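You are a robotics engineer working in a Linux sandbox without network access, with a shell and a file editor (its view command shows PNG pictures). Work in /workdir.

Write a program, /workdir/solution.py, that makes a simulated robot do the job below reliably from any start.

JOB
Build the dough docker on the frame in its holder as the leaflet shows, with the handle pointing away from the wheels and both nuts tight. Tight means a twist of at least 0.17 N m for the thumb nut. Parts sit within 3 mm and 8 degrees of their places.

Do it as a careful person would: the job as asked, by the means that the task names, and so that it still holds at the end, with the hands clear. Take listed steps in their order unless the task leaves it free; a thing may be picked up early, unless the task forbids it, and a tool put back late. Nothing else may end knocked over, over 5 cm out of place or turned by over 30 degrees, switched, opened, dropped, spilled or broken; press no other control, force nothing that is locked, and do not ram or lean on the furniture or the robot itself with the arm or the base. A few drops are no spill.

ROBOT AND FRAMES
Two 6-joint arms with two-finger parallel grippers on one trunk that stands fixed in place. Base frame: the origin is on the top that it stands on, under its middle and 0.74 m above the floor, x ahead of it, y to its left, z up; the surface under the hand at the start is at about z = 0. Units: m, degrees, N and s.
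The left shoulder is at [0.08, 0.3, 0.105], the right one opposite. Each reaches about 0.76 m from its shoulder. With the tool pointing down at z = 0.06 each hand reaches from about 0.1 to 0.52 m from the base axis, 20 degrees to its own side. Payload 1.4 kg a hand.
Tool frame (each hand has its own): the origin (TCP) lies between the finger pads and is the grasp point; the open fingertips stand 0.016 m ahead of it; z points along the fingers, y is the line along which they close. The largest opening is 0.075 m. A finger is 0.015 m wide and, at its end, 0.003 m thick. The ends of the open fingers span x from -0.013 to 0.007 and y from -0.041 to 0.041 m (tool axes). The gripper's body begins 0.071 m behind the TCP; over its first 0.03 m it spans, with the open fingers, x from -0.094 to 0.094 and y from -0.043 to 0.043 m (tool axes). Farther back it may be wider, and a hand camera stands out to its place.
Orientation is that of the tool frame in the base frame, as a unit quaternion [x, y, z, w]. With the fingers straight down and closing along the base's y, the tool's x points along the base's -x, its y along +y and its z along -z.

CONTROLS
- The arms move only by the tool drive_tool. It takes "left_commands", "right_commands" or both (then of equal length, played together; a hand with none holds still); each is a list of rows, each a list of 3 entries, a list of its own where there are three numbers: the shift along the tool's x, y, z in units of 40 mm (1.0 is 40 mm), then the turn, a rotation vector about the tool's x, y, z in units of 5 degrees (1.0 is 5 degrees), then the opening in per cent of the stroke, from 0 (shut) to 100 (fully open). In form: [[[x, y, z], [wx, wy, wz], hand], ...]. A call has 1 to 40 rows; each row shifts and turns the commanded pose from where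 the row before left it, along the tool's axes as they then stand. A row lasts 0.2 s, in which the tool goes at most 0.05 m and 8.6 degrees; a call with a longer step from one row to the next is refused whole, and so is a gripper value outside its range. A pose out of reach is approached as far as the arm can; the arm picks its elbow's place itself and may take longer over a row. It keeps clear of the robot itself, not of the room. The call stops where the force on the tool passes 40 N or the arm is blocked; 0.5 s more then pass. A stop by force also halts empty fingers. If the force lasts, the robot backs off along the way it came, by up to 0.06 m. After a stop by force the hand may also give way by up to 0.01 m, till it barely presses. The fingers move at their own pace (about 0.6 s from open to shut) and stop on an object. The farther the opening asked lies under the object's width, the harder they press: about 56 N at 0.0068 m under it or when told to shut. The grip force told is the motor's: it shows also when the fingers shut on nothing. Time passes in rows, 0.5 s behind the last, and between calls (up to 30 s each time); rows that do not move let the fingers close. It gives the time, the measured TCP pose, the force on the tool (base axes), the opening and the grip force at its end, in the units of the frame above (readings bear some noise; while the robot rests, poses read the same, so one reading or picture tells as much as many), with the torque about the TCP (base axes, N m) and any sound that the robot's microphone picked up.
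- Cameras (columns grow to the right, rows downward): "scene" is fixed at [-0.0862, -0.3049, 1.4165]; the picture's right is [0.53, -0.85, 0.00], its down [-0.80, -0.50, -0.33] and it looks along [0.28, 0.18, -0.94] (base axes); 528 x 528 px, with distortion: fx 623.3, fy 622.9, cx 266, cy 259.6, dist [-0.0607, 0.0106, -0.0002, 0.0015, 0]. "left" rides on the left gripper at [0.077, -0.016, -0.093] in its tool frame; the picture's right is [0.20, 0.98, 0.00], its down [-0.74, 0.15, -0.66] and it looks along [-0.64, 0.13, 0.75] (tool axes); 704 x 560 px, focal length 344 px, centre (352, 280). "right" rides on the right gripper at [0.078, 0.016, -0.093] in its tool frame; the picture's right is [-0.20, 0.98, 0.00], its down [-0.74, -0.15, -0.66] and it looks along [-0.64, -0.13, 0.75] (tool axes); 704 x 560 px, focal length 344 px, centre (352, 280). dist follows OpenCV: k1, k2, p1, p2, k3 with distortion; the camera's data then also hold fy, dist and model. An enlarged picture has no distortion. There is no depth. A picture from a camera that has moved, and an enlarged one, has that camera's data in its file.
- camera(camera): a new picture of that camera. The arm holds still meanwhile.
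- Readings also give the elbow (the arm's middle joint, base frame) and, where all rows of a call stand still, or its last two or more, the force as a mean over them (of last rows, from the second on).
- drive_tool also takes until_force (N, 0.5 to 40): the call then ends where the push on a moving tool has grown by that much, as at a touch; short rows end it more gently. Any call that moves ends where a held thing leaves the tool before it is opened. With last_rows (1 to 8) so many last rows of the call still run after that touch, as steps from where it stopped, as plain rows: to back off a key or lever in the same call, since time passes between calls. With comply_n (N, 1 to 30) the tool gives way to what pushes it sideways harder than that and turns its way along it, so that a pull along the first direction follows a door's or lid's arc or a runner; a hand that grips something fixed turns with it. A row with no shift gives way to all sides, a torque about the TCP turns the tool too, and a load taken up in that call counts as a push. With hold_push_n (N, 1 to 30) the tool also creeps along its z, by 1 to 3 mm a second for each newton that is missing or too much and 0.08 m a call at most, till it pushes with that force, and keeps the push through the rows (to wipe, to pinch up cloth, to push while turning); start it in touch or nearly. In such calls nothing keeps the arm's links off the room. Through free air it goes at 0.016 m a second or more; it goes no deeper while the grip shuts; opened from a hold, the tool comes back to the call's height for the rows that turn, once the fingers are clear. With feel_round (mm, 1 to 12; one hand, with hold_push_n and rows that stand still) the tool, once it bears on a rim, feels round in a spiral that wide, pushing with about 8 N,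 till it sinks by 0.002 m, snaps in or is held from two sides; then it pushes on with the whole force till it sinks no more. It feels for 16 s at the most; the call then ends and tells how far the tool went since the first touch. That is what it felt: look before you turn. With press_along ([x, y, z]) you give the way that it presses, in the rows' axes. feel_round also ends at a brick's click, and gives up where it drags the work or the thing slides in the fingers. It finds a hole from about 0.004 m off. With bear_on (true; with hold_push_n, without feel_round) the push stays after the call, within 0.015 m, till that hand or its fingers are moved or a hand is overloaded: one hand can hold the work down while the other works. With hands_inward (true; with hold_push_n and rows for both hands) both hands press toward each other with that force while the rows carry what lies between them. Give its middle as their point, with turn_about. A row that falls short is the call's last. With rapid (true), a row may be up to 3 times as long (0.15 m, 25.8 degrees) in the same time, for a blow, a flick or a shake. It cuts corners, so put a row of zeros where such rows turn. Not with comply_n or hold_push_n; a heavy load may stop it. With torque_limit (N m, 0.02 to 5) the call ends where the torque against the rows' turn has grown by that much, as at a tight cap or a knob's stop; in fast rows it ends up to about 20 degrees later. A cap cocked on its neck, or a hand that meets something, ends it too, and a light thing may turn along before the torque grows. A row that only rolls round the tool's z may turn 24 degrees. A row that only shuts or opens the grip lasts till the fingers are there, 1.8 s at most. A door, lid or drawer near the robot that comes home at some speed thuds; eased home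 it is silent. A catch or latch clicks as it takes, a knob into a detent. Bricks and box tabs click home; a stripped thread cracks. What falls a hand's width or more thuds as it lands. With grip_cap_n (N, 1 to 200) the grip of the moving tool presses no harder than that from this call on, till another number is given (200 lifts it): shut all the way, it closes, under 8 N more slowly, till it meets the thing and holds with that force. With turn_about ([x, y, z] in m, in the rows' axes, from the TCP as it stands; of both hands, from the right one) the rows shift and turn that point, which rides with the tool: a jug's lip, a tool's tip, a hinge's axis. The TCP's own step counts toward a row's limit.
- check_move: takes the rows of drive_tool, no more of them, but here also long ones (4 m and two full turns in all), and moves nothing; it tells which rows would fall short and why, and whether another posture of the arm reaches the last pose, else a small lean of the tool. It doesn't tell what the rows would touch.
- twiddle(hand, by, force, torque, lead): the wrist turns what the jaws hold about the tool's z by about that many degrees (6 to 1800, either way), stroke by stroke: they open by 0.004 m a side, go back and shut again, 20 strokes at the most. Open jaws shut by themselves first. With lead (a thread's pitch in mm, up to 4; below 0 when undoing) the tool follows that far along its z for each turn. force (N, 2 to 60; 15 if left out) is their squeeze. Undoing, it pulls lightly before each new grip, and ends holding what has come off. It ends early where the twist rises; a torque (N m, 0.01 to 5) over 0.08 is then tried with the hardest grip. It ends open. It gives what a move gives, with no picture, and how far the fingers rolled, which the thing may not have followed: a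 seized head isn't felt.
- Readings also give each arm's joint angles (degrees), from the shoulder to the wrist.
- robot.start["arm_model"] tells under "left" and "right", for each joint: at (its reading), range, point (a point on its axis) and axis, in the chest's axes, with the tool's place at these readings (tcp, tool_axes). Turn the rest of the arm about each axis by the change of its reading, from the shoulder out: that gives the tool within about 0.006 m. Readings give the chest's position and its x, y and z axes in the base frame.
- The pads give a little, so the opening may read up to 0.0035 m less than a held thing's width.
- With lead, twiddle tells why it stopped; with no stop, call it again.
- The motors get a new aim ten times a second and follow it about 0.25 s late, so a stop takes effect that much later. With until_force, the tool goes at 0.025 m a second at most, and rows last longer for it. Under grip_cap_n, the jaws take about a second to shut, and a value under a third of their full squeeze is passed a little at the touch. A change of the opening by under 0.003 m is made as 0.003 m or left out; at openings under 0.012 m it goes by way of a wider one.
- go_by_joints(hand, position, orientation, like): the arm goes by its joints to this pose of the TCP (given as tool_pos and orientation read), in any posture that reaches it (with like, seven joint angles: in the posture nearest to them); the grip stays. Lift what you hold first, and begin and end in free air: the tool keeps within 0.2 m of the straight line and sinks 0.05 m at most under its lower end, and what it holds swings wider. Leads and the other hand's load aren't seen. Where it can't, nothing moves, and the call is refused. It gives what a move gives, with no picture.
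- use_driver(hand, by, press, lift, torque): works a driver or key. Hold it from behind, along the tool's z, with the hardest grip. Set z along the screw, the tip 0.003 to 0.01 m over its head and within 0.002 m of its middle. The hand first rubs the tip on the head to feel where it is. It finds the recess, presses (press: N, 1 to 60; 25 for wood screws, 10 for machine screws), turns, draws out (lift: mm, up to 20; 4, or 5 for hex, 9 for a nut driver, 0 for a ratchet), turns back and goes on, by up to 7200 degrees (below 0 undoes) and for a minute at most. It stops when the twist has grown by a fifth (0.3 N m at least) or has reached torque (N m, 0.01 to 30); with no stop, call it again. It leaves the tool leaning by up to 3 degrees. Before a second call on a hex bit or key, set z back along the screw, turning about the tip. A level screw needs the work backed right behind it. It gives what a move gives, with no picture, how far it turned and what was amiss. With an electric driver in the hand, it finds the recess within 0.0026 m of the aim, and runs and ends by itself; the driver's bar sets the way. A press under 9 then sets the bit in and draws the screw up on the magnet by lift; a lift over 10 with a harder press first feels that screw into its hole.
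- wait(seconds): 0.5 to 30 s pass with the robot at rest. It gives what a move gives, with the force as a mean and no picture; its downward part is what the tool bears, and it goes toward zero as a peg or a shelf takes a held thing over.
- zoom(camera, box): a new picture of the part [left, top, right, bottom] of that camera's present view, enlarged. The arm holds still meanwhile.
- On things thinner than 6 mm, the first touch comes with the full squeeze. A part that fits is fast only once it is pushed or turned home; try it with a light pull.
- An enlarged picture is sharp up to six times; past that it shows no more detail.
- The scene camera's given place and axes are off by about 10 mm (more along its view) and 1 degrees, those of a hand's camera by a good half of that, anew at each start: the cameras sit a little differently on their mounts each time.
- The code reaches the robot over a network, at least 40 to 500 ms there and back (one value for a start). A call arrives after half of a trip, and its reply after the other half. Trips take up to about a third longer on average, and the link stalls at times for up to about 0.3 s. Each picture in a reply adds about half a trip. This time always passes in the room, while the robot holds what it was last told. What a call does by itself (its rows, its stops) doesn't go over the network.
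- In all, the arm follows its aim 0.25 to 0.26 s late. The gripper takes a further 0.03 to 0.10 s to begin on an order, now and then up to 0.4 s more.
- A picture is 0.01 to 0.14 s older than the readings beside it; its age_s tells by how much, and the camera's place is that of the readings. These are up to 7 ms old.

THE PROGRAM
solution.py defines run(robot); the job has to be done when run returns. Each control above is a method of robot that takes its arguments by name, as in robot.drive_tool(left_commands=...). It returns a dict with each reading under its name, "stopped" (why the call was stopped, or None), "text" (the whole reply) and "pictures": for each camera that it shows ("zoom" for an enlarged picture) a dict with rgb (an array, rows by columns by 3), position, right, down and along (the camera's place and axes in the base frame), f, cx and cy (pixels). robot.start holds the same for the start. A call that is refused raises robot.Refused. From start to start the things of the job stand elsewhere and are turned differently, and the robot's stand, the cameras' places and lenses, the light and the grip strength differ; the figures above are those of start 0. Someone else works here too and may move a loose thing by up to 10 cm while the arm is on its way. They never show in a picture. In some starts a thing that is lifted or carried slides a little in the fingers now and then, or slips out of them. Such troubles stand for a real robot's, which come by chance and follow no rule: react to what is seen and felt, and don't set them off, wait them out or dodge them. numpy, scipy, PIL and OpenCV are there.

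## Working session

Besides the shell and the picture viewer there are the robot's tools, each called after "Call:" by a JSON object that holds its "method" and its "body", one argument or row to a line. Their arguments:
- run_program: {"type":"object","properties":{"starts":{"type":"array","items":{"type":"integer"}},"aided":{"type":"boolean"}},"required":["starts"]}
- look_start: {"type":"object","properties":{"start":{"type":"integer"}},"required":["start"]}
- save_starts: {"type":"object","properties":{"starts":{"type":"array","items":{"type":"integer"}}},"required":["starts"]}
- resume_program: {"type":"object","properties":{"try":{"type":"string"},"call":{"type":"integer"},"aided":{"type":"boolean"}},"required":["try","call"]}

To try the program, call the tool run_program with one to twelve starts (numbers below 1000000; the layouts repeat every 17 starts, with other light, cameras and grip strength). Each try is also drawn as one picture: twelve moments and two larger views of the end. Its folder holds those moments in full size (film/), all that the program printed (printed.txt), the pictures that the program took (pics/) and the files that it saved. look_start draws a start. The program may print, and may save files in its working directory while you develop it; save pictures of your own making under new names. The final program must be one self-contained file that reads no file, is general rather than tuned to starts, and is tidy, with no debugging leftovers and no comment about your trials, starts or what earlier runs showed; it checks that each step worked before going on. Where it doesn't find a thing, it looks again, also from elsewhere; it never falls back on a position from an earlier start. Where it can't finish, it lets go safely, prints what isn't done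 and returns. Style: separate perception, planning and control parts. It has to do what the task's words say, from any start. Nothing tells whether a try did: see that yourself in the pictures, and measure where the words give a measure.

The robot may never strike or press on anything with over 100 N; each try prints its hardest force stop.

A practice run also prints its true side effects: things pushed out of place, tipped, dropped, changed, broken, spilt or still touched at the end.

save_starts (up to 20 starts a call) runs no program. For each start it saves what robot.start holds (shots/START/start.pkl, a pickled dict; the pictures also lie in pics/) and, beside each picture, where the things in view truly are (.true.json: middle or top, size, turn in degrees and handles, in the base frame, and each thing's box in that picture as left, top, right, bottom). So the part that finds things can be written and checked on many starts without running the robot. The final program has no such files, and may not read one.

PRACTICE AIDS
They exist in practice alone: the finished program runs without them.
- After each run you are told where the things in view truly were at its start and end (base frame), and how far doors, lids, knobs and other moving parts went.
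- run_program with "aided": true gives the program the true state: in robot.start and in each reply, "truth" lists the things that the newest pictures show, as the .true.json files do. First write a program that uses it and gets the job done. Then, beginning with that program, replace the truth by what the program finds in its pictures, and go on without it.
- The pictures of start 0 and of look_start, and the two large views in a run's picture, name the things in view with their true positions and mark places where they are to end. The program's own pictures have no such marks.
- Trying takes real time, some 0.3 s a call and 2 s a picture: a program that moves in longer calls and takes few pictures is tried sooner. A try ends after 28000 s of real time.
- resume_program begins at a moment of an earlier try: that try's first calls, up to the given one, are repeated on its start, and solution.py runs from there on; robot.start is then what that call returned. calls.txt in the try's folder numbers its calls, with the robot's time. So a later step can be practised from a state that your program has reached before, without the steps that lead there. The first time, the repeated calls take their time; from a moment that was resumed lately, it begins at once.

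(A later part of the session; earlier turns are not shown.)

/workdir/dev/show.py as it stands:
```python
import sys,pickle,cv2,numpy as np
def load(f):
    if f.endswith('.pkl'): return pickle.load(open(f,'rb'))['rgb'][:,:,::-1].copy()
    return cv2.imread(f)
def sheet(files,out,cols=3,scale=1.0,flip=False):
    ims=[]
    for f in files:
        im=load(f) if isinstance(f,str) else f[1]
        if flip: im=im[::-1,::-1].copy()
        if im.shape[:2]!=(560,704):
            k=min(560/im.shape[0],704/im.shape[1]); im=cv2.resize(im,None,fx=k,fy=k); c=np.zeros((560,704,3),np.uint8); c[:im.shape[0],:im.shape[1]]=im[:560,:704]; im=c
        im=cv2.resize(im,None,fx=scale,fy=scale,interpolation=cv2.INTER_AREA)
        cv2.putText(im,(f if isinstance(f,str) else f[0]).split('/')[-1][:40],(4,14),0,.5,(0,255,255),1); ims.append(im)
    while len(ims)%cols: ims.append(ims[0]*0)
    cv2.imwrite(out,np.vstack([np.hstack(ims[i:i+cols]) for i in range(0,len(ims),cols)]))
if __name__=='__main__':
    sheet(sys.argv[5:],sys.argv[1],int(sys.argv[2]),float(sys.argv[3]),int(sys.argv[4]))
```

```bash
cd /workdir/dev; cat src/g_plan.py
```

```text
# =============================================================================
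# Planning: what the arms must keep clear of
# =============================================================================
TABLE = box((-2000, -2000, -500), (2000, 2000, 0))
TRUNK = cylinder(58, 0, 900)
HEADROOM = 22 * MM        # kept over the table on the way, for parts that lie where they are not expected


@lru_cache(maxsize=32)
def finger_balls(opening):
    """Balls (x, y, z, radius) that fill both fingers at that opening (mm), in the tool's axes."""
    balls = []
    for z in (14, 10, 6, 2, -3, -8, -14, -21, -30, -41):
        thickness = np.interp(z, (-48, -13.3, 16), (20.5, 6.4, 1.8))
        radius = max(thickness / 2, 2.0)
        front = np.interp(z, (-48, -25, 16), (-58, -40, -7.4))
        for x in np.linspace(front + radius, 7.2 - radius, round((7.2 - front) / (2.4 * radius)) + 1):
            balls += [(x, side * (opening + thickness) / 2, z, radius) for side in (-1, 1)]
    return np.array(balls) * MM


def gripper_balls(arm):
    camera = arm.read_mount[:3, 3] / MM
    balls = [(x, y, -69, 17) for x in (-80, -55, -30, -5) for y in (-36, -12, 12, 36)]
    balls += [(-44, 0, -105, 32), (-44, 0, -140, 32), (-44, 0, -170, 42)]
    balls += [(*camera, 17), (*(camera + (9, 0, -22)), 20)]
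    balls += [(*(camera + share * ((-20, 0, -125) - camera)), 8) for share in (0.3, 0.5, 0.7)]
    return np.array(balls) * MM


def part_balls(kind, hold):
    """Balls that fill a held part, in the tool's axes."""
    low, high = np.array(kind.solids[-1].half), kind.height * MM
    radius = min(high, kind.width * MM) / 2
    reach = np.maximum(low[:2] + kind.solids[-1].radius - radius, 0)
    spots = [np.linspace(-r, r, round(2 * r / radius) + 1) for r in (*reach, high / 2 - radius)]
    centres = grid(*spots)
    if kind.solids[-1].radius:
        centres[:, :2] *= np.minimum(1, reach[0] / (np.linalg.norm(centres[:, :2], axis=1, keepdims=True) + 1e-9))
    centres = carried(hold, centres + kind.solids[-1].pose[:3, 3])
    return np.column_stack([centres, np.full(len(centres), radius)])


def rod_between(a, b, radius):
    return Solid(pose((a + b) / 2, shortest_turn(UP, b - a)), UP * (np.linalg.norm(b - a) / 2 + 0.6 * radius), radius)


def arm_solids(arm, joints):
    shoulder, elbow, knuckle, wrist = arm.bones(joints)
    tool = arm.tool(joints)
    return [rod_between(shoulder, elbow, 0.04), rod_between(elbow, knuckle, 0.06), rod_between(knuckle, wrist, 0.045),
            box((-100, -60, -170), (15, 60, 16)).at(tool), box((0, -35, -130), (95, 35, -75)).at(tool)]


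def foot_solids(arm, berth):
    """An arm's column and the flat plate under it, with a berth (mm) round them."""
    place = pose((*arm.base[:2], 0))
    plate = Solid(place, np.array([40, 102, 8 + berth]) * MM, berth * MM)
    return [cylinder(20 + berth, 0, 135 + berth).at(place), plate]


def gaps(balls, solids, horizon=0.03):
    """For each stack of balls (n, m, 4) the least gap to any of the solids, up to the horizon."""
    least = np.full(len(balls), horizon)
    if not len(balls):
        return least
    middle = balls[..., :3].mean(1)
    extent = (np.linalg.norm(balls[..., :3] - middle[:, None], axis=-1) + balls[..., 3]).max(1)
    for solid in solids:
        near = np.flatnonzero(solid.distances(middle) < extent + horizon)
        if len(near):
            least[near] = np.minimum(least[near], (solid.distances(balls[near, :, :3]) - balls[near, :, 3]).min(1))
    return least


def placed(balls, poses):
    centres = balls[:, :3] @ poses[:, :3, :3].transpose(0, 2, 1) + poses[:, None, :3, 3]
    return np.concatenate([centres, np.broadcast_to(balls[:, 3:], centres.shape[:2] + (1,))], axis=-1)


def balls_along(a, b, shares, radius):
    centres = a[:, None] + np.array(shares)[:, None] * (b - a)[:, None]
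    return np.concatenate([centres, np.full(centres.shape[:2] + (1,), radius)], axis=-1)


class Room:
    """The free room of one arm, with the other arm at the given joint angles; shunned poses have failed before.

    The margin is kept from the joints' limits (degrees) and from obstacles (mm).
    """

    def __init__(self, arm, scene, other, other_joints, shunned=(), margin=3.0):
        self.arm, self.scene, self.shunned, self.margin = arm, scene, shunned, margin
        self.far = scene.furniture() + [TRUNK] + foot_solids(other, 20)[:1] + arm_solids(other, other_joints)
        self.fixed = self.far + foot_solids(arm, 10)[:1] + scene.fixtures()
        self.berths = foot_solids(other, 70) + foot_solids(arm, 28)     # where the robot may refuse to go

    def things(self, but=None):
        return [solid for thing in self.scene.things() if thing is not but for solid in thing.solids()]

    def body_gap(self, joints, tools, solids):
        shoulder, elbow, knuckle, wrist = self.arm.bones(joints)
        gripper = placed(gripper_balls(self.arm), tools)
        upper_arm = balls_along(shoulder, elbow, (0.3, 0.55, 0.8, 1.0), 0.042)
        forearm = np.concatenate([balls_along(elbow, knuckle, (0.25, 0.5, 0.75, 1.0), 0.045),
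                                  balls_along(knuckle, wrist, (0.5,), 0.042)], axis=1)
        hand = np.concatenate([gripper, placed(np.array([(0, 0, -0.01, 0.045)]), tools)], axis=1)
        offsets, along = hand[..., :3] - shoulder[:, None], unit(elbow - shoulder)[:, None]
        offsets -= np.clip(np.sum(offsets * along, -1, keepdims=True), 0, UPPER_ARM) * along
        own = np.min(np.linalg.norm(offsets, axis=-1) - hand[..., 3], axis=1) - 0.032
        return np.min([gaps(gripper, solids), gaps(forearm, solids), gaps(upper_arm, self.far), own], axis=0)

    def gap(self, joints, opening, load=None):
        """The least gap of the whole arm, and of the balls that it carries, to anything."""
        tools = self.arm.tool(joints)
        balls = finger_balls(round(opening)) if load is None else np.vstack([finger_balls(round(opening)), load])
        solids = self.fixed + self.things() + [TABLE.at(pose(UP * HEADROOM))]
        return np.minimum(self.body_gap(joints, tools, solids), gaps(placed(balls, tools), solids))

    def cost(self, tools, opening, target=None):
        """How awkward each pose is, with the fingers round the target; infinite where it can't be taken."""
        shape, tools = tools.shape[:-2], tools.reshape(-1, 4, 4)
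        joints = self.arm.joints_for(tools)
        slack = self.arm.slack(joints)
        cost = np.full(len(tools), np.inf)
        for T in self.shunned:
            alike = np.sum(tools[:, :3, :3] * T[:3, :3], axis=(1, 2)) > 1 + 2 * np.cos(np.radians(9))
            slack[alike & (np.linalg.norm(tools[:, :3, 3] - T[:3, 3], axis=1) < 0.025)] = 0
        good = np.flatnonzero(slack > self.margin)
        solids = self.fixed + self.things(but=target)
        body = self.body_gap(joints[good], tools[good], solids + [TABLE] + (target.solids() if target else [])) / MM
        good, body = good[body > self.margin], body[body > self.margin]
        balls = placed(finger_balls(round(opening)), tools[good])
        fingers, floor = gaps(balls, solids) / MM, gaps(balls, [TABLE]) / MM
        berth = sum(np.maximum(10 - gaps(placed(part, tools[good]), self.berths) / MM, 0)
                    for part in (gripper_balls(self.arm), finger_balls(round(opening))))
        awkward = (np.maximum(1 - slack[good] / 12, 0) ** 2 * 6 + np.maximum(1 - body / 15, 0) ** 2 * 8 + 0.3 * berth
                   + np.maximum(1 - fingers / 8, 0) ** 2 * 6 + np.sum((joints[good, 4:6] / (60, 110)) ** 2, axis=1))
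        cost[good] = np.where(np.minimum(fingers, floor) > 0.4 * self.margin, awkward, np.inf)
        return cost.reshape(shape)

    def hindrance(self, tools, thing):
        """How badly other things stand between the camera and a part, from each pose; infinite if they hide it."""
        eyes = (tools @ self.arm.camera_in_tool)[:, :3, 3]
        line = balls_along(np.broadcast_to(thing.middle, eyes.shape), eyes, np.linspace(0.15, 1, 12), 0.0)
        gap = gaps(line, self.fixed + self.things(but=thing)) / MM
        return np.where(gap > 0, 4 * np.maximum(1 - gap / 10, 0), np.inf)

    def routes(self, start, goal, opening, load=None):
        """Joint angles to pass through from start to goal, clear of everything: all such ways, the best first."""
        if self.arm.slack(goal) < 0:
            return
        ends = self.arm.tool(np.array([start, goal]))[:, :3, 3]
        end_gaps = self.gap(np.array([start, goal]), opening, load)
        known = {}

        def free(a, b, margin):
            key = (a.tobytes(), b.tobytes(), margin)
            if key not in known:
                joints = np.linspace(a, b, int(np.abs(b - a).max() / 1.5) + 3)
                away = np.linalg.norm(self.arm.tool(joints)[:, None, :3, 3] - ends, axis=-1)
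                needed = np.minimum(margin, (end_gaps - 1.5 * MM + 0.25 * away).min(1))
                known[key] = bool(np.all(self.gap(joints, opening, load) >= needed))
            return known[key]

        outs, ins = self.stopovers(start), self.stopovers(goal)
        ways = [[]] + [[via] for via in outs + ins] + [[a, b] for a in outs for b in ins]
        ways = sorted(([start, *way, goal] for way in ways),
                      key=lambda way: np.abs(np.diff(way, axis=0)).max(1).sum() + 8 * len(way))
        for margin in (22 * MM, 10 * MM):
            for way in ways:
                if all(free(a, b, margin) for a, b in zip(way[:1] + way[-2:0:-1], way[1:2] + way[:1:-1])):
                    yield way[1:]

    def stopovers(self, joints):
        """Postures above this one and nearer to the shoulder."""
        T = self.arm.tool(joints)
        inward = unit((self.arm.base - T[:3, 3]) * (1, 1, 0))
        poses = [shifted(T, UP * up + inward * back) for up in (0.03, 0.07, 0.13) for back in (0, 0.07)]
        poses += [shifted(T, UP * up + inward * 0.16) for up in (0.04, 0.11)]
        poses += [tool_pose((*self.arm.base[:2], 0) + reach * direction(joints[0]) + UP * height, joints[0], 35)
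                  for reach, height in ((0.27, 0.13), (0.27, 0.25), (0.38, 0.23))]
        return [via for via in self.arm.joints_for(np.array(poses)) if self.arm.slack(via) > 2]


# =============================================================================
# Planning: grasps
# =============================================================================
HOVER = 40 * MM           # from a grasp to where the hand looks before it goes down
APPROACH = (18, 14, 10)   # mm of a part's underside above the studs, where the hand looks first; the most that it can
FINGER_PLAY = 14.0        # mm by which the fingers open wider than the part
RELEASE_PLAY = 8.0
REGRIP = 5.0              # the cost of setting a part down and taking it again


@lru_cache(maxsize=8)
def grips(kind):
    """Tool poses in the part's axes that take it between the fingertips, and what each costs."""
    poses, costs = [], []
    for (x, height, roll, cost), heading, tilt in itertools.product(kind.sites, (0, 180), range(-50, 61, 5)):
        if heading and kind.spin < 360:
            continue
        R = tool_pose((0, 0, 0), heading, tilt)[:3, :3]
        lowest = R @ (np.copysign(7.0, tilt), 0, 16)
        lead = np.interp(tilt, (-25, 25), (-1, 1)) * (7.5 if kind is WHEEL else 5.5 if height < 4.5 else 3.5)
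        over = R @ (lead, 0, 16)
        level = pose(np.array([x - over[0], 0, height - lowest[2]]) * MM, R)
        poses.append(turned_about(level, UP * kind.height / 2 * MM, turn([roll, 0, 0])))
        costs.append(cost + ((tilt - 32) / 20) ** 2 + (20 if kind is WHEEL and not 25 <= abs(tilt) <= 60 else 0))
    return np.array(poses), np.array(costs)


def spins(step, finest=10):
    return np.array([upright((0, 0, 0), angle) for angle in np.arange(0, 360, step or finest)])


@dataclass
class Transfer:
    """How a part is taken from where it lies, and where it is taken to."""
    arm: Arm
    thing: Thing
    grip: np.ndarray      # the tool in the part's axes
    pick: np.ndarray      # the tool where it takes the part
    stop: np.ndarray      # where the part is set down for a better grip; None if it goes straight to its seat
    cost: float


def lifted(poses, heights):
    poses = np.repeat(poses[..., None, :, :], len(heights), axis=-3)
    poses[..., 2, 3] += heights
    return poses


def likenesses(thing):
    """The poses of a part that cannot be told from its own, and that do not stand on their heads."""
    poses = thing.pose @ spins(thing.kind.spin)
    if thing.kind is not NUT:
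        poses = np.concatenate([poses, poses @ pose(UP * thing.kind.height * MM, turn([180, 0, 0]))])
    return poses[poses[:, 2, 2] > min(-0.5, poses[:, 2, 2].max() - 0.1)]


def ways_out(room, thing, tools):
    """For each grasp the shift to where the hand looks first, straight up or else slanting back, and its cost."""
    slanting = HOVER * (0.7 * UP - 1.1 * unit(tools[:, :3, 2] * (1, 1, 0)))
    outs, cost = np.zeros((len(tools), 3)), np.full(len(tools), np.inf)
    for shifts, extra in ((np.broadcast_to(HOVER * UP, outs.shape), 0), (slanting, 8)):
        left = np.isinf(cost)
        outs[left] = shifts[left]
        poses = np.repeat(tools[None, left], 2, axis=0)
        poses[..., :3, 3] += np.multiply.outer((0.5, 1), outs[left])
        cost[left] = (0.3 * room.cost(poses, thing.kind.width + FINGER_PLAY, thing).sum(0)
                      + room.hindrance(poses[1], thing) + extra)
    return outs, cost


def pick_costs(room, thing):
    """For each grip on a part, the best tool pose and its cost."""
    kind = thing.kind
    poses, costs = grips(kind)
    tools = likenesses(thing)[None] @ poses[:, None]
    cost = room.cost(tools, kind.width + FINGER_PLAY, thing) + 100 * (tools[..., 2, 1] - poses[:, None, 2, 1]) ** 2
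    fine = np.isfinite(cost)
    cost[fine] += room.hindrance(tools[fine], thing) + ways_out(room, thing, tools[fine])[1]
    return tools[np.arange(len(poses)), cost.argmin(1)], cost.min(1) + costs / 2


def free_descent(room, step, tools):
    """How far above its seat (m) each grip must let the part go, and how awkward the way there is."""
    top = STUD_TOP + APPROACH[-1] - step.z
    worst, left = np.zeros(len(tools)), np.full(len(tools), np.inf)
    going = np.arange(len(tools))
    for height in np.linspace(top, 1.5, int(top / 7) + 2):
        cost = room.cost(lifted(tools[going], [height * MM])[:, 0], step.kind.width + RELEASE_PLAY)
        if step.z + height > SHOULDER - min(step.kind.height, 20) - 8:
            worst[going] = np.maximum(worst[going], cost)
        going = going[cost < worst[going] + 4]
        left[going] = height * MM
    return left, worst


def stroke_lengths(cost):
    """From the costs of headings all round, how far the hand can turn clockwise from each."""
    easy = cost < 7
    lengths, going = np.zeros(cost.shape), easy
    for back in range(1, cost.shape[-1]):
        going = going & np.roll(easy, back, axis=-1)
        lengths += going * 360 / cost.shape[-1]
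    return lengths


def mount_costs(room, step, poses):
    """For each of these grips, the best pose of the seated part and its cost."""
    kind = step.kind
    seats = room.scene.frame @ step.seat @ spins(kind.spin if kind.spin > 90 else 0)
    left, worst = free_descent(room, step, (seats[None] @ poses[:, None]).reshape(-1, 4, 4))
    cost = (worst + (left / 0.035) ** 2).reshape(len(poses), -1)
    if kind in (LINK, NUT, TIPS):
        cost[left.reshape(cost.shape) > 2 * MM] = np.inf
    if kind is HANDLE:      # it jams unless it is held at its bore till all of that is on the post
        cost[left.reshape(cost.shape) > (SHOULDER - kind.height - step.z) * MM] = np.inf
        cost[np.abs(poses[:, 0] @ np.append(PAD, 1)) > 16 * MM] = np.inf
    if kind is NUT:
        cost = cost / 2 + (240 / (stroke_lengths(cost) + 1e-3)) ** 2
    return seats[cost.argmin(1)], cost.min(1)


def plan_touch(rooms, step):
    """The arm, the grip and the seated part's pose that suit the step best, for a part that is not yet held."""
    poses, costs = grips(step.kind)
    seats, cost = map(np.array, zip(*[mount_costs(room, step, poses) for room in rooms]))
    a, k = np.unravel_index(np.argmin(cost + costs), cost.shape)
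    return (rooms[a].arm, poses[k], seats[a, k]) if np.isfinite(cost[a, k]) else None


def spare_places(room, kind, attitude=np.eye(3), period=360):
    """Poses of a part in that attitude, turned every 30 degrees of the period, at clear places that both arms reach."""
    handle = next(step for step in leaflet_steps() if step.kind is HANDLE)
    solids = room.fixed + room.things() + Thing(HANDLE, room.scene.frame @ pose((handle.x * MM, 0, 0))).solids()
    grid = np.array([(x, y, 0.01) for x in np.arange(0.18, 0.43, 0.02) for y in np.arange(-0.4, 0.41, 0.02)])
    clear = np.min([solid.distances(grid) for solid in solids], axis=0)
    lowest = np.min(kind.shape.creases[:, 0] @ attitude[2])
    lie = pose(-attitude @ kind.solids[0].pose[:3, 3] * (1, 1, 0) - lowest * UP, attitude)
    places = []
    for _ in range(6):
        spot = grid[np.argmax(np.minimum(clear, 0.11) - 0.08 * np.abs(grid[:, 1]))] * (1, 1, 0)
        clear[np.linalg.norm(grid - spot, axis=1) < 0.1] = 0
        places += [upright(spot, yaw) @ lie for yaw in range(0, period, 30)]
    return np.array([T for T in places if gaps(part_balls(kind, T)[None], solids)[0] > 15 * MM]).reshape(-1, 4, 4)


def resting_places(room, kind, grip, attitude=np.eye(3)):
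    """Poses at which a part that is held by that grip can be set down in that attitude, the handiest first."""
    places = spare_places(room, kind, attitude)
    cost = room.cost(lifted(places @ grip, [2 * MM])[:, 0], kind.width + RELEASE_PLAY)
    return places[np.argsort(cost)[:np.isfinite(cost).sum()]]


def plan_turn_over(rooms, thing):
    """A move that sets a handle or a nut down so far turned that it tips onto its next side."""
    kind, plans = thing.kind, []
    poses = grips(kind)[0]
    for room, sense in itertools.product(rooms, (-1, 1)):
        picks, picking = pick_costs(room, thing.twin())
        attitude = turn(sense * np.array([66, 0, 0] if kind is HANDLE else [0, 85, 0]))
        puts = spare_places(room, kind, attitude)[:, None] @ poses
        cost = room.cost(puts, kind.width) + picking
        if np.isfinite(cost).any():
            i, k = np.unravel_index(cost.argmin(), cost.shape)
            grip = inverse(thing.pose) @ picks[k]
            plans.append(Transfer(room.arm, thing, grip, picks[k], puts[i, k] @ inverse(grip), cost[i, k]))
    return min(plans, key=lambda plan: plan.cost, default=None)


def plan_transfer(rooms, things, step, aside=False):
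    """The next move of one of these parts: to its seat, or aside to where a grip for that can be had."""
    poses, costs = grips(step.kind)
    mounting = np.array([mount_costs(room, step, poses)[1] for room in rooms]) + costs / 2

    def table(stops):
        return map(np.array, zip(*[zip(*[pick_costs(room, stop) for room in rooms]) for stop in stops]))

    def cheapest(total):
        return np.unravel_index(total.argmin(), total.shape), total.min()

    picks, picking = table(things)
    (i, a, k), cost = cheapest(picking + (np.inf if aside else mounting))
    best = Transfer(rooms[a].arm, things[i], poses[k], picks[i, a, k], None, cost)
    period = step.kind.spin if step.kind.spin > 90 else 1
    stops = [Thing(step.kind, T) for T in spare_places(rooms[0], step.kind, period=period)]
    if stops and cost > REGRIP + mounting.min():
        puts, putting = table(stops)
        rest = (putting + mounting).min((1, 2))
        hops = (putting[:, None] + putting[None]).min((2, 3)) + REGRIP
        for _ in range(2):
            rest = np.minimum(rest, (hops + rest).min(1))
        (i, j, a, k), cost = cheapest(picking[:, None] + (putting + rest[:, None, None])[None] + REGRIP)
        if cost < best.cost:
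            best = Transfer(rooms[a].arm, things[i], poses[k], picks[i, a, k], puts[j, a, k] @ inverse(poses[k]), cost)
    if np.isfinite(best.cost):
        return best
    return plan_turn_over(rooms, things[0]) if step.kind in (HANDLE, NUT) and lean_of(things[0].pose) > 45 else None


def shut_in(rooms, steps):
    """A loose part that the steps before its own would make much harder to take, with its step; else None."""
    scene = rooms[0].scene

    def hardness(thing):
        return min(pick_costs(room, thing)[1].min() for room in rooms)

    for thing in [thing for thing in scene.loose if distance(thing.pose, scene.frame) < 0.3]:
        last = max((number for number, step in enumerate(steps) if step.kind is thing.kind), default=0)
        now = hardness(thing)
        with scene.including(*[Thing(step.kind, scene.frame @ step.seat) for step in steps[:last]]):
            if hardness(thing) > now + REGRIP:
                return thing, steps[last]
    return None


# =============================================================================
# Planning: places to wait and to look from
# =============================================================================
def parking(arm):
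    swing = 55 * arm.outward
    return tool_pose(np.append(arm.base[:2], 0.22) + 0.22 * direction(swing), swing, 30)


def lookouts(room, point, across):
    """Poses from which the camera sees the point from well aside of that heading, the best first."""
    choices = grid(range(-130, 131, 10), (0.14, 0.19, 0.24), (30, 40, 50))
    tools = np.array([tool_pose(point - back * direction(heading) + 0.03 * UP, heading, tilt)
                      for heading, back, tilt in choices])
    cost = room.cost(tools, MAX_OPENING) + 10 * choices[:, 1] + 8 * np.cos(np.radians(choices[:, 0] - across)) ** 2
    fine = np.flatnonzero(np.isfinite(cost))
    fine = fine[room.gap(room.arm.joints_for(tools[fine]), MAX_OPENING) > 25 * MM]
    return tools[fine[np.argsort(cost[fine])]]


def clearness(reach):
    """The chance that a part is made out from that far."""
    return np.clip((MAP_RANGE - reach) / 0.3, 0, 0.85)


def likely_places(rooms, near):
    """For each point of the table's map, the odds that a part lost near that point, or never seen, lies there."""
    odds = 0.004 * np.max([np.linalg.norm(MAP_POINTS - room.arm.base, axis=-1) < 0.66 for room in rooms], axis=0)
    if near is not None:
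        odds += (1 + (np.linalg.norm((MAP_POINTS - near)[..., :2], axis=-1) / 0.13) ** 2) ** -2.5
    surface = rooms[0].scene.on_top(MAP_POINTS)
    return odds * (np.min([solid.distances(surface) for solid in rooms[0].fixed], axis=0) > 0)


def overlooks(room, odds):
    """Poses from which the camera sees the table, each with the share of the odds that it covers."""
    arm, cover = room.arm, room.scene.cover()
    tools = np.array([tool_pose(np.append(arm.base[:2], height) + reach * direction(swing), swing + aside, tilt)
                      for swing in range(-100, 101, 20) for aside in (-70, -35, 0, 35, 70)
                      for reach, height, tilt in ((0.18, 0.14, 0), (0.26, 0.17, 0), (0.34, 0.18, 15), (0.42, 0.19, 25),
                                                  (0.5, 0.18, 30))])
    tools = tools[np.isfinite(room.cost(tools, 0))]
    tools = tools[room.gap(arm.joints_for(tools), 0) > 25 * MM]
    marks = np.searchsorted(np.cumsum(odds), (np.arange(200) + 0.5) / 200 * odds.sum())
    points = room.scene.on_top(MAP_POINTS.reshape(-1, 3)[marks])
    views = []
    for T in tools:
        camera = T @ arm.camera_in_tool
        local = carried(inverse(camera), points)
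        chance = clearness(np.linalg.norm(local, axis=1)) * arm.lens.contains(arm.lens.project(local), 30)
        seen = np.flatnonzero(chance)
        hidden = (finger_shape(0).hides(carried(inverse(T), points[seen]), arm.camera_in_tool[:3, 3])
                  | cover.hides(points[seen], camera[:3, 3]))
        views.append((chance[seen[~hidden]].sum() / len(points), T))
    return views
```

```bash
cd /workdir/dev; sed -n 150,200p src/c_things.py; cat src/h_hand.py
```

```text
NUT = Kind("thumb nut", nut_shape(), "red", 24, 17, 23.5, (cylinder(12, 0, 17),), 0, ((0, 4.0, 0, 0),))
HANDLE = Kind("handle", handle_shape(), "wood", 138, 26, 26, (box((-14, -13, 0), (124, 13, 26)),), 360,
              ((2, 5.0, 0, 0), (2, 12.0, 0, 0), (2, 17.0, 0, 5),
               (48, 3.0, 0, 0), (48, 8.0, 15, 20), (48, 8.0, -15, 20)))
LINK = Kind("top link", link_shape(), "any", 80, 8, 28, (box((-40, -14, 0), (40, 14, 8)),), 180, ((0, 1.5, 0, 0),))
TIPS = Kind("fingertips", Shape(), "", 0, 0, 11, (), 0, ((0, 0.0, 0, 0),))     # round a post, to push a part down
STOCK = {WHEEL: 5, RING: 4, SLEEVE: 2, HANDLE: 1, LINK: 1, NUT: 2}

FRAME, HOLDER = frame_shape(), holder_shape()
FRAME_IN_HOLDER = Shape().add(FRAME).add(HOLDER)
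HUB = wheel_shape(spikes=False)


@dataclass(eq=False)
class Thing:
    kind: Kind
    pose: np.ndarray

    @property
    def middle(self):
        return carried(self.pose, self.kind.solids[0].pose[:3, 3])

    def solids(self):
        return [solid.at(self.pose) for solid in self.kind.solids]

    def twin(self):
        """The handle on its next side, or the nut the other way up: it fills the same room and looks much the same."""
        about = self.pose[:3, 0] * {HANDLE: 90, NUT: 180}[self.kind]
        return Thing(self.kind, turned_about(self.pose, self.middle, turn(about)))

    def gap_to(self, point):
        return np.min([solid.distances(point) for solid in self.solids()], axis=0)


@dataclass(frozen=True)
class Step:
    """One step of the leaflet: the part, and where its origin ends on the frame."""
    kind: Kind
    x: float
    z: float

    @property
    def seat(self):
        return pose((self.x * MM, 0, self.z * MM))

    def __str__(self):
        place = {ROUND_POST: "the round post", SQUARE_POST: "the square post"}.get(self.x, "both studs")
        return f"{self.kind.name} on {place}, {self.z - PLATE_TOP:.0f} mm up"


def leaflet_steps():
# =============================================================================
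# Control: one hand
# =============================================================================
ROW_SHIFT, ROW_TURN = 0.04, 7.5       # the longest row used
ROWS_PER_CALL = 40


class Setback(Exception):
    """A step did not go as planned; the job looks again and retries."""


class Unfinished(Exception):
    """A step cannot be done, and retrying would not help."""


class Hand:
    """Drives one arm with its gripper, and takes pictures with its camera."""

    def __init__(self, robot, side):
        self.robot, self.side, self.arm = robot, side, Arm(side, robot.start)
        self.reply = robot.start
        self.anchor()
        self.asked = MAX_OPENING
        self.held = self.hold = None     # the part in the fingers, and its pose in the tool's axes
        self.shunned = []                # poses that it failed to take

    def anchor(self):
        """Takes the command to be where the tool is, as at the start and after a stop."""
        self.aim = self.reading          # the commanded pose
        self.course = self.joints        # where the joints would stand if the hand touched nothing
        self.bias = np.zeros(6)          # by how much the command has to lead that, apart from friction
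        self.moves = 0                   # through free air, that the bias was learnt from

    @property
    def reading(self):
        return read_pose(self.reply, self.side)

    @property
    def joints(self):
        return self.arm.read_joints(self.reading)

    @property
    def tool(self):
        return self.arm.tool(self.joints)

    @property
    def opening(self):
        return self.reply[f"{self.side}_width"] / MM

    @property
    def strain(self):
        """How far the command lies beyond the tool, in the base frame."""
        return (self.arm.tool(self.course) - self.tool)[:3, 3]

    @property
    def holding(self):
        return self.held is not None and -4.5 < self.opening - self.held.width < 3

    def rows(self, aims):
        steps = [inverse(a) @ b for a, b in zip([self.aim, *aims], aims)]
        return {f"{self.side}_commands": [[(step[:3, 3] / 0.04).tolist(), (turn_vector(step[:3, :3]) / 5).tolist(),
                                           100 * self.asked / MAX_OPENING] for step in steps]}

    def refusals(self, way, beyond=()):
        """Asks the robot whether it would refuse the way to its end, and whether any of the joint angles beyond it."""
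        corners = np.array([self.joints, *way])
        lengths = np.append(0, np.cumsum(np.abs(np.diff(corners, axis=0)).max(1) + 1e-6))
        marks = np.linspace(0, lengths[-1], min(ROWS_PER_CALL - len(beyond), int(lengths[-1] / 5) + 2))
        joints = np.column_stack([np.interp(marks, lengths, column) for column in corners.T])
        try:
            text = self.robot.check_move(**self.rows(self.arm.reading(np.vstack([joints, *beyond]))))["text"]
        except self.robot.Refused:
            return True, False
        short = re.search(r"fall short: row ([\d, ]+)", text)
        rows = np.array(re.findall(r"\d+", short.group(1)) if short else [], int)
        note("   refusal", text[:60], "...", text[text.find("("):][:70]) if short else 0  # DBG
        return bool(np.any(rows < len(joints))), bool(np.any(rows >= len(joints)))

    def drive(self, aims, **options):
        """Plays one row for each commanded pose; tells why it was stopped, if it was."""
        for first in range(0, len(aims), ROWS_PER_CALL):
            batch = aims[first:first + ROWS_PER_CALL]
            try:
                self.reply = self.robot.drive_tool(**self.rows(batch), **options)
            except self.robot.Refused as refusal:
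                raise Setback(f"the {self.side} arm refused a move: {refusal}") from None
            self.aim = batch[-1]
            if self.reply["stopped"]:
                self.anchor()
                return self.reply["stopped"]
        return None

    def follow(self, way, pace=1.0, opening=None, **options):
        """Runs through these joint angles, easing in and out; a new opening is reached first."""
        corners = [self.course, *way]
        if self.arm.slack(np.array(corners[1:])).min() < -1:
            raise Setback(f"the {self.side} arm cannot reach that far")
        joints = np.vstack([np.linspace(a, b, int(np.abs(b - a).max() / 2) + 2) for a, b in zip(corners, corners[1:])])
        poses = self.arm.reading(joints)
        rows = np.cumsum([0] + [max(distance(a, b) / ROW_SHIFT, turn_between(a, b) / ROW_TURN) / pace + 1e-9
                                for a, b in zip(poses, poses[1:])])
        speeds = np.ones(1)
        while speeds.sum() < rows[-1]:
            ramp = np.arange(len(speeds) + 1)
            speeds = np.minimum(1, 0.4 * (1 + np.minimum(ramp, ramp[::-1])))
        marks = np.append(0, np.cumsum(speeds)) / speeds.sum() * rows[-1]
        joints = np.column_stack([np.interp(marks, rows, column) for column in joints.T])
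        aims, sense = [], np.zeros(6)
        if opening is not None:
            aims, self.asked = [self.aim], opening
        for before, after in zip(joints, joints[1:]):
            sense = np.clip(sense + (after - before) / 0.12, -1, 1)
            aims.append(self.arm.reading(after + self.bias + sense * self.arm.friction(after)))
        self.course = joints[-1]
        return self.drive(aims, **options)

    def travel(self, way, pace=1.0, **options):
        """Follows a way through free air."""
        self.course = self.joints
        stopped = self.follow(way, pace, **options)
        if stopped:
            raise Setback(stopped)
        if "out of reach" not in self.reply["text"]:
            self.moves += 1
            self.bias += (self.course - self.joints) * max(0.15, 1 / (self.moves + 0.3))
        elif np.linalg.norm(self.strain) > 6 * MM:
            raise Setback(f"the {self.side} arm fell short")

    def line(self, goal):
        """Joint angles along the straight line of the tool from its course to the goal."""
        start = self.arm.tool(self.course)
        count = int(max(distance(start, goal) / 0.008, turn_between(start, goal) / 4)) + 1
        return self.arm.joints_for(np.array([blend(start, goal, (k + 1) / count) for k in range(count)]))

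    def glide(self, goal, pace=0.5, **options):
        self.course = self.joints
        self.travel(self.line(goal), pace, **options)

    def press(self, goal, pace=0.25, **options):
        """Moves the command along a straight line, whether or not the tool can follow."""
        return self.follow(self.line(goal), pace, **options)

    def stir(self, goal, radius):
        """Presses toward the goal while it circles twice round it, which frees a part that has caught on an edge."""
        circle = [shifted(goal, radius * direction(angle)) for angle in np.arange(0.0, 720, 30)]
        return self.follow(self.arm.joints_for(np.array([*circle, goal])), 0.03)

    def settle(self, goal, tolerance, point=(0, 0, 0), tries=3):
        """Goes to the goal, anew till that point of the tool is within the tolerance (twice that in height)."""
        for _ in range(tries):
            self.glide(goal, 0.3)
            miss = carried(self.tool, point) - carried(goal, point)
            note("   settle", miss / MM)  # DBG
            if np.linalg.norm(miss * (1, 1, 0.5)) < tolerance:
                break

    def shift(self, shift, pace=0.6):
        """Goes straight by that shift, or by as much of it as is in reach."""
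        joints = self.arm.joints_for(np.array([shifted(self.tool, share * shift) for share in np.linspace(0, 1, 12)]))
        reached = int(np.cumprod(self.arm.slack(joints) > -0.5).sum())
        if np.linalg.norm(shift) > MM and reached > 1:
            self.travel(joints[1:reached], pace)

    def rise(self, height, pace=0.6):
        self.shift(max(height, 0) * UP, pace)

    def open_to(self, opening, force=200):
        self.asked = float(np.clip(opening, 0, MAX_OPENING))
        self.drive([self.aim], grip_cap_n=force)

    def look(self, point=None, zoom=2.0, wide=False):
        """A view from the camera: wide, enlarged round a point, or both."""
        lens, pictures = self.arm.lens, []
        if point is not None:
            half = lens.size / zoom / 2
            pixel = lens.project(carried(inverse(self.arm.camera(self.joints)), point))
            middle = np.clip(pixel, half, lens.size - half)
            corners = np.concatenate([middle - half, middle + half]).astype(int).tolist()
            pictures.append(self.robot.zoom(camera=self.side, box=corners)["pictures"]["zoom"])
        if point is None or wide:
            pictures.append(self.robot.camera(camera=self.side)["pictures"][self.side])
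        view = View([Picture.of(data) for data in pictures])
        joints = self.arm.read_joints(camera_pose(pictures[0]) @ inverse(self.arm.read_mount))
        return Shot(self.arm, joints, view.behind(finger_shape(round(self.opening)), inverse(self.arm.camera_in_tool)))
```

```bash
cd /workdir/dev; A=/workdir/runs/035_start180/pics; B=/workdir/runs/035_start186/pics; python3 show.py /tmp/s.png 3 0.7 1 $A/568_zoom.png $A/586_zoom.png $A/592_zoom.png $B/451_zoom.png $B/466_zoom.png $B/470_zoom.png; cat t51.py | head -40; cat cpl.py | head -40
```

```text
from t13 import *
for n in map(int,sys.argv[1:]):
    st=pk(f'/workdir/shots/{n}/start.pkl'); arms=[Arm(h,st) for h in ('left','right')]; s=true_scene(truth_of(n)); o=[]; t=time.time(); moves=0
    R=lambda m=3:[Room(a,s,b,park(b),margin=m) for a,b in (arms,arms[::-1])]
    pg=[round(float(r.gap(park(r.arm)[None],75)[0]/MM)) for r in R()]
    for i,step in enumerate(leaflet_steps()):
      if 1:
        for _ in range(4):
            th=shut_in(R(),leaflet_steps()[i:])
            if not th: break
            th,ls=th; p=plan_transfer(R(),[th],ls,True); o.append('aside@%d %s %s c%.0f'%(i,th.kind.name,th.pose[:2,3].round(2),p.cost)); th.pose=p.stop; moves+=1
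      for k in range(5):
        th=[x for x in s.loose if x.kind is step.kind]
        if not th: o.append('missing '+step.kind.name); break
        m=3; p=plan_transfer(R(),th,step)
        if not p: m=1; p=plan_transfer(R(1),th,step)
        if not p: o.append('NONE %s %s'%(step.kind.name,[x.pose[:2,3].round(2) for x in th])); s.loose.remove(th[0]); break
        room=[r for r in R(m) if r.arm is p.arm][0]; out=ways_out(room,p.thing,p.pick[None])[0][0]
        way=next(room.routes(park(p.arm),p.arm.joints_for(shifted(p.pick,out)),step.kind.width+FINGER_PLAY),None)
        moves+=1
        if p.cost>12 or m==1 or way is None or out[2]<.039: o.append('%s %s c%.0f m%d%s%s%s'%(step.kind.name.split()[-1],p.arm.side[0],p.cost,m,'' if p.stop is None else ' hop',' NOWAY' if way is None else '',' slant' if out[2]<.039 else ''))
        if p.stop is None: s.loose.remove(p.thing); break
        p.thing.pose=p.stop
      s.mounted.append(Thing(step.kind,s.frame@step.seat))
    print(n,'park',pg,'moves',moves,'%.0fs'%(time.time()-t),'; '.join(o),flush=True)
"""load a checkpoint offline"""
from dv import *
load_src(globals(),'m')
exec(open('/workdir/dev/hook.py').read().split('_run = run')[0])
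class Fake:
    Refused=Exception
    def __init__(s,start): s.start=start
def load_cp(run,call):
    global RESUME,ORIGIN
    d=glob.glob('/workdir/runs/'+run)[0]; RESUME='%s/cp/%04d.pkl'%(d,call); o=d
    while not os.path.exists(o+'/start.pkl'): o=re.search(r"ORIGIN = '(.*)/start.pkl'",open(o+'/solution.py').read()).group(1)
    ORIGIN=o+'/start.pkl'
    cwd=os.getcwd(); os.chdir('/tmp'); job=begin(Fake({'clock':1})); os.chdir(cwd); Dev.log=sys.stdout
    return job
```

View /tmp/s.png

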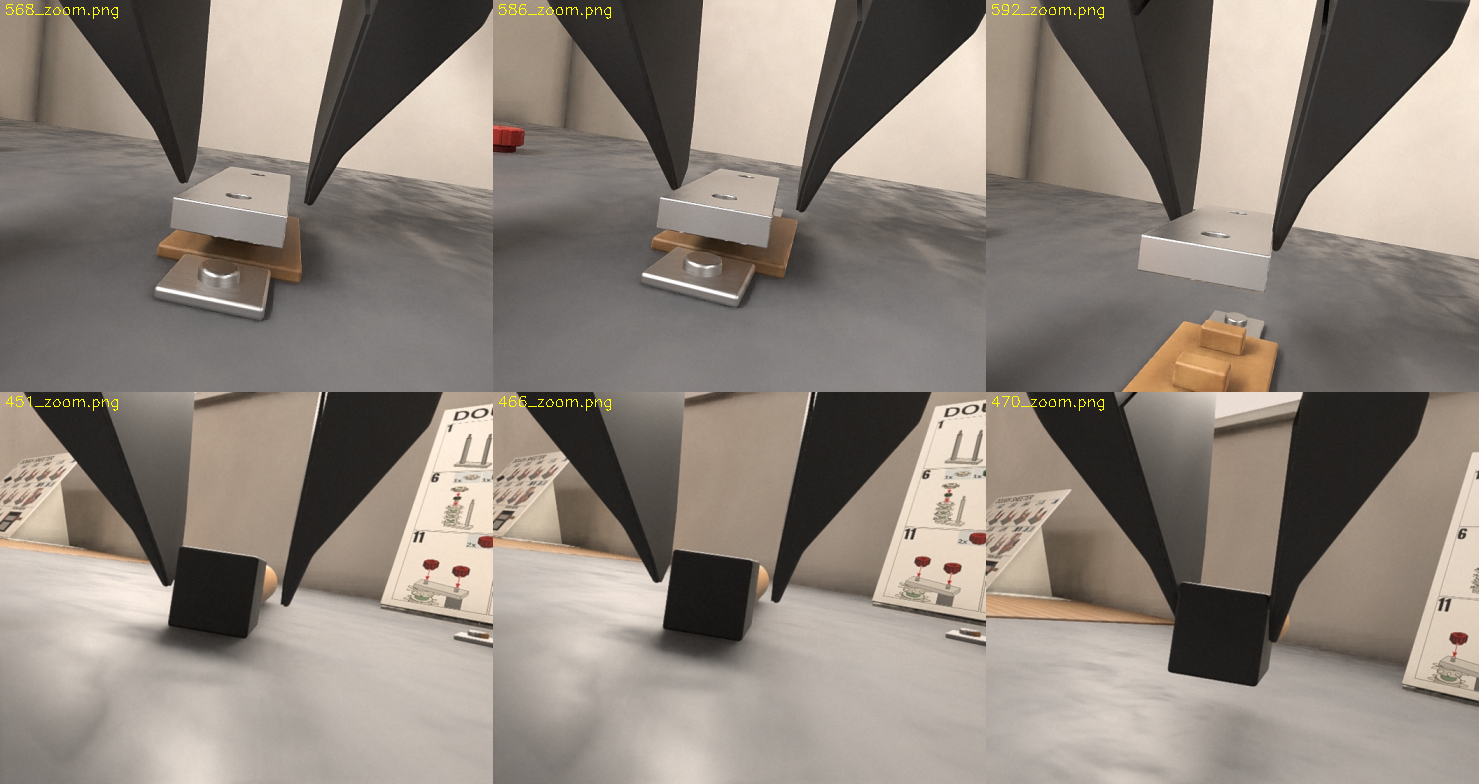

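```bash
cd /workdir/dev; cat src/f2_sight.py; cat dv.py | head -60
```

```text
# =============================================================================
# Perception: a part from close by, in the fingers and on the frame
# =============================================================================
PAD = np.array([0.0, 0.0, 9 * MM])      # where the fingers bear on a part, in the tool's axes
LEAST_CLOSE_SUPPORT = {HANDLE: 0.4, WHEEL: 0.36, NUT: 0.34, RING: 0.46, SLEEVE: 0.46, LINK: 0.46}


def fit_loose(shot, thing, reach):
    """A fit of a loose part within reach (m) of where it is believed to lie."""
    kind, far = thing.kind, reach > 0.01
    yaws = np.arange(-15, 16, 6) if far and (kind.spin or lean_of(thing.pose) > 45) else (0,)
    slides = (0, -0.03, 0.03) if far and kind is HANDLE else (0,)
    guesses = [shot.seen(turned_about(thing.pose, thing.middle, turn(UP * yaw)) @ pose((slide, 0, 0)))
               for slide in slides for yaw in yaws]
    up = np.abs(thing.pose[2, :3])
    weights = trust(5 * MM, 1 + 4 * up[:2], 1 + 4 * up[2])
    fit = locate(kind.shape, shot.view, guesses, weights, reach, keep=3 * len(slides))
    draw(shot, [(kind.shape, fit.pose)], "sight")  # DBG
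    return fit


def shows_bore(shot, T):
    """Whether the upper face of the handle's socket, seen at pose T, has the dark bore in it; None if it is hidden."""
    picture, up = shot.view.pictures[-1], shot.camera[2, :3]
    square = np.stack(np.meshgrid(*[np.arange(-10, 10.1, 1)] * 2), axis=-1).reshape(-1, 2)
    points = carried(T, 13 * MM * UP) + 13 * MM * up + square * MM @ np.array([T[:3, 0], np.cross(up, T[:3, 0])])
    pixels, size = picture.project(points), np.abs(square).max(1)
    if not picture.contains(pixels).all() or shot.view.blind.hides(points, np.zeros(3)).mean() > 0.2:
        return None
    light = picture.rgb[tuple(pixels.round().astype(int).T[::-1])].mean(1) + 5
    note("bore", np.percentile(light[size <= 4], 25) / np.median(light[size >= 8]))  # DBG
    return np.percentile(light[size <= 4], 25) < 0.78 * np.median(light[size >= 8])


def sight_part(shot, thing, reach):
    """A loose part within reach (m) of where it is believed to lie: its pose, and how well it is shown."""
    kind, fit = thing.kind, fit_loose(shot, thing, reach)
    if kind is NUT and reach > 0.01:
        other = fit_loose(shot, thing.twin(), reach)
        thing, fit = (thing.twin(), other) if other.support > fit.support + 0.04 else (thing, fit)
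    seen, standing = Thing(kind, shot.camera @ fit.pose), abs(thing.pose[2, 2]) > 0.7
    yaw = turn_vector(seen.pose[:3, :3] @ thing.pose[:3, :3].T)[2] if kind.spin or not standing else 0
    if kind is HANDLE and reach > 0.01 and shows_bore(shot, fit.pose) not in (None, standing):
        thing = thing.twin()
    return shifted(turned_about(thing.pose, thing.middle, turn(UP * yaw)), seen.middle - thing.middle), fit.support


def find_held(kind, view, tool, hold):
    """A part between the fingers of a tool (in the camera's axes); it may have swung or slid since it had that hold."""
    best = locate(kind.shape, view, [tool @ hold], trust(1.5 * MM, (1, 1.5), 1), 2.5 * MM, scale=2.5, keep=2)
    for swings, reach in (((-10, -5, 5, 10), 3 * MM), (range(-40, 41, 5), 10 * MM)):
        guesses = [tool @ turned_about(hold, PAD, turn([0, swing, 0])) for swing in swings]
        fit = locate(kind.shape, view, guesses, trust(2 * MM, (1, 2), 1), reach, scale=2.5, keep=4)
        if fit.support > 0.9 * best.support and fit.evidence > 1.15 * best.evidence:
            best = fit
        if best.support > 0.45:
            break
    return best


def watch_held(shot, assembly, frame, kind, fingers, relative, hold):
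    """Fits of a part in the other hand's fingers, believed at that pose relative to the frame, and of the frame."""
    gripped = Shape().add(kind.shape).add(fingers, inverse(hold))
    seen = shot.seen(frame)
    stand = locate(assembly, shot.view.behind(gripped, seen @ relative), [seen], trust(2 * MM, 0.7, 0.7), 6 * MM)
    view = shot.view.behind(assembly, stand.pose)
    tool = locate(gripped, view, [stand.pose @ relative], trust(2 * MM, 1, 1), 6 * MM, scale=2).pose @ inverse(hold)
    return find_held(kind, view.behind(fingers, tool), tool, hold), stand


def relative_pose(sightings):
    """The part's pose in the frame's axes, from fits of both in each of some views."""
    first, total, pull = None, np.zeros((6, 6)), np.zeros(6)
    for part, frame in sightings:
        relative = inverse(frame.pose) @ part.pose
        first = relative if first is None else first
        back = relative[:3, :3].T
        carry = np.block([[back, -back @ np.cross(relative[:3, 3], np.eye(3)).T], [np.zeros((3, 3)), back]])
        sight = np.append(part.pose[:3, 3] @ part.pose[:3, :3], np.zeros(3))
        weights = np.linalg.inv(np.linalg.inv(part.weights) + carry @ np.linalg.inv(frame.weights) @ carry.T
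                                + 0.015 ** 2 * np.outer(sight, sight) + np.linalg.inv(trust(0.15 * MM, 0.3, 0.3)))
        total, pull = total + weights, pull + weights @ drift(first, relative)
    step = np.linalg.solve(total, pull)
    return first @ pose(step[:3], turn(np.degrees(step[3:])))


def find_on_post(shot, assembly, frame, kind, seat, low, high):
    """Fits of a part that is on its post, between those heights (m) over its seat, and of the frame."""
    shape = HUB if kind is WHEEL else kind.shape
    seen = shot.seen(frame)
    view = shot.view.behind(shape, seen @ raised(seat, max(low, 0)))
    stand = locate(assembly, view, [seen], trust(2 * MM, 1, 1), 6 * MM)
    guesses = [stand.pose @ raised(seat, height) for height in np.arange(low, high + 2 * MM, 2 * MM)]
    play = (0.3 if kind is NUT else 0.6) * MM
    part = locate(shape, shot.view.behind(assembly, stand.pose), guesses,
                  trust((play, play, 2 * MM), 0.5 if kind is NUT else 1.5, 2), 1.5 * MM, scale=2.5, keep=4)
    draw(shot, [(shape, part.pose), (assembly, stand.pose)], "post")  # DBG
    return part, stand


"""dev helpers: load the sources, pictures, overlays"""
import glob,pickle,json,sys,os
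import numpy as np, cv2
from show import sheet
np.set_printoptions(precision=2,suppress=True,linewidth=170)
def load_src(g,upto='z'):
    for f in sorted(glob.glob('/workdir/dev/src/*.py')):
        if os.path.basename(f)[0]<=upto: exec(compile(open(f).read(),f,'exec'),g)
def pk(f): return pickle.load(open(f,'rb'))
def campose(d):
    R=np.column_stack([d['right'],d['down'],d['along']]); u,_,v=np.linalg.svd(R); T=np.eye(4); T[:3,:3]=u@v; T[:3,3]=d['position']; return T
def overlay(g,pic,items,scale=1,crop=None):
    im=cv2.resize(pic.rgb[:,:,::-1].copy(),None,fx=scale,fy=scale,interpolation=cv2.INTER_CUBIC)
    allp=[]
    for k,(shape,T) in enumerate(items):
        for _,P,n in g['visible_edges'](shape,[pic],T):
            U=(pic.project(P)+.5)*scale-.5; allp.append(U)
            for u in U: cv2.circle(im,(int(round(u[0]*16)),int(round(u[1]*16))),12,[(255,0,255),(0,255,255),(255,255,0)][k%3],-1,cv2.LINE_AA,4)
    if crop and allp:
        U=np.vstack(allp); a=np.maximum(U.min(0)-crop,0).astype(int); b=(U.max(0)+crop).astype(int); im=im[a[1]:b[1],a[0]:b[0]]
    return im
def dbgview(g,f):
    d=pk(f); sh=g['Shape'](); sh.solids=d['blind']
    return d,g['View']([g['Picture'](*p) for p in d['pics']],sh)
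def overlay(g,view,items,scale=1,crop=None,gamma=1):
    pic=view.pictures[0]; im=(255*(pic.rgb[:,:,::-1]/255.)**gamma).astype(np.uint8)
    im=cv2.resize(im,None,fx=scale,fy=scale,interpolation=cv2.INTER_CUBIC); allp=[]
    for k,(shape,T) in enumerate(items):
        for _,P,n in g['View']([pic],view.blind).edges(shape,T):
            U=(pic.project(P)+.5)*scale-.5; allp.append(U)
            for u in U: cv2.circle(im,(int(round(u[0]*16)),int(round(u[1]*16))),14,[(255,0,255),(0,255,255),(255,255,0)][k%3],-1,cv2.LINE_AA,4)
    if crop and allp:
        U=np.vstack(allp); a=np.maximum(U.min(0)-crop,0).astype(int); b=(U.max(0)+crop).astype(int); im=im[a[1]:b[1],a[0]:b[0]]
    return im
```

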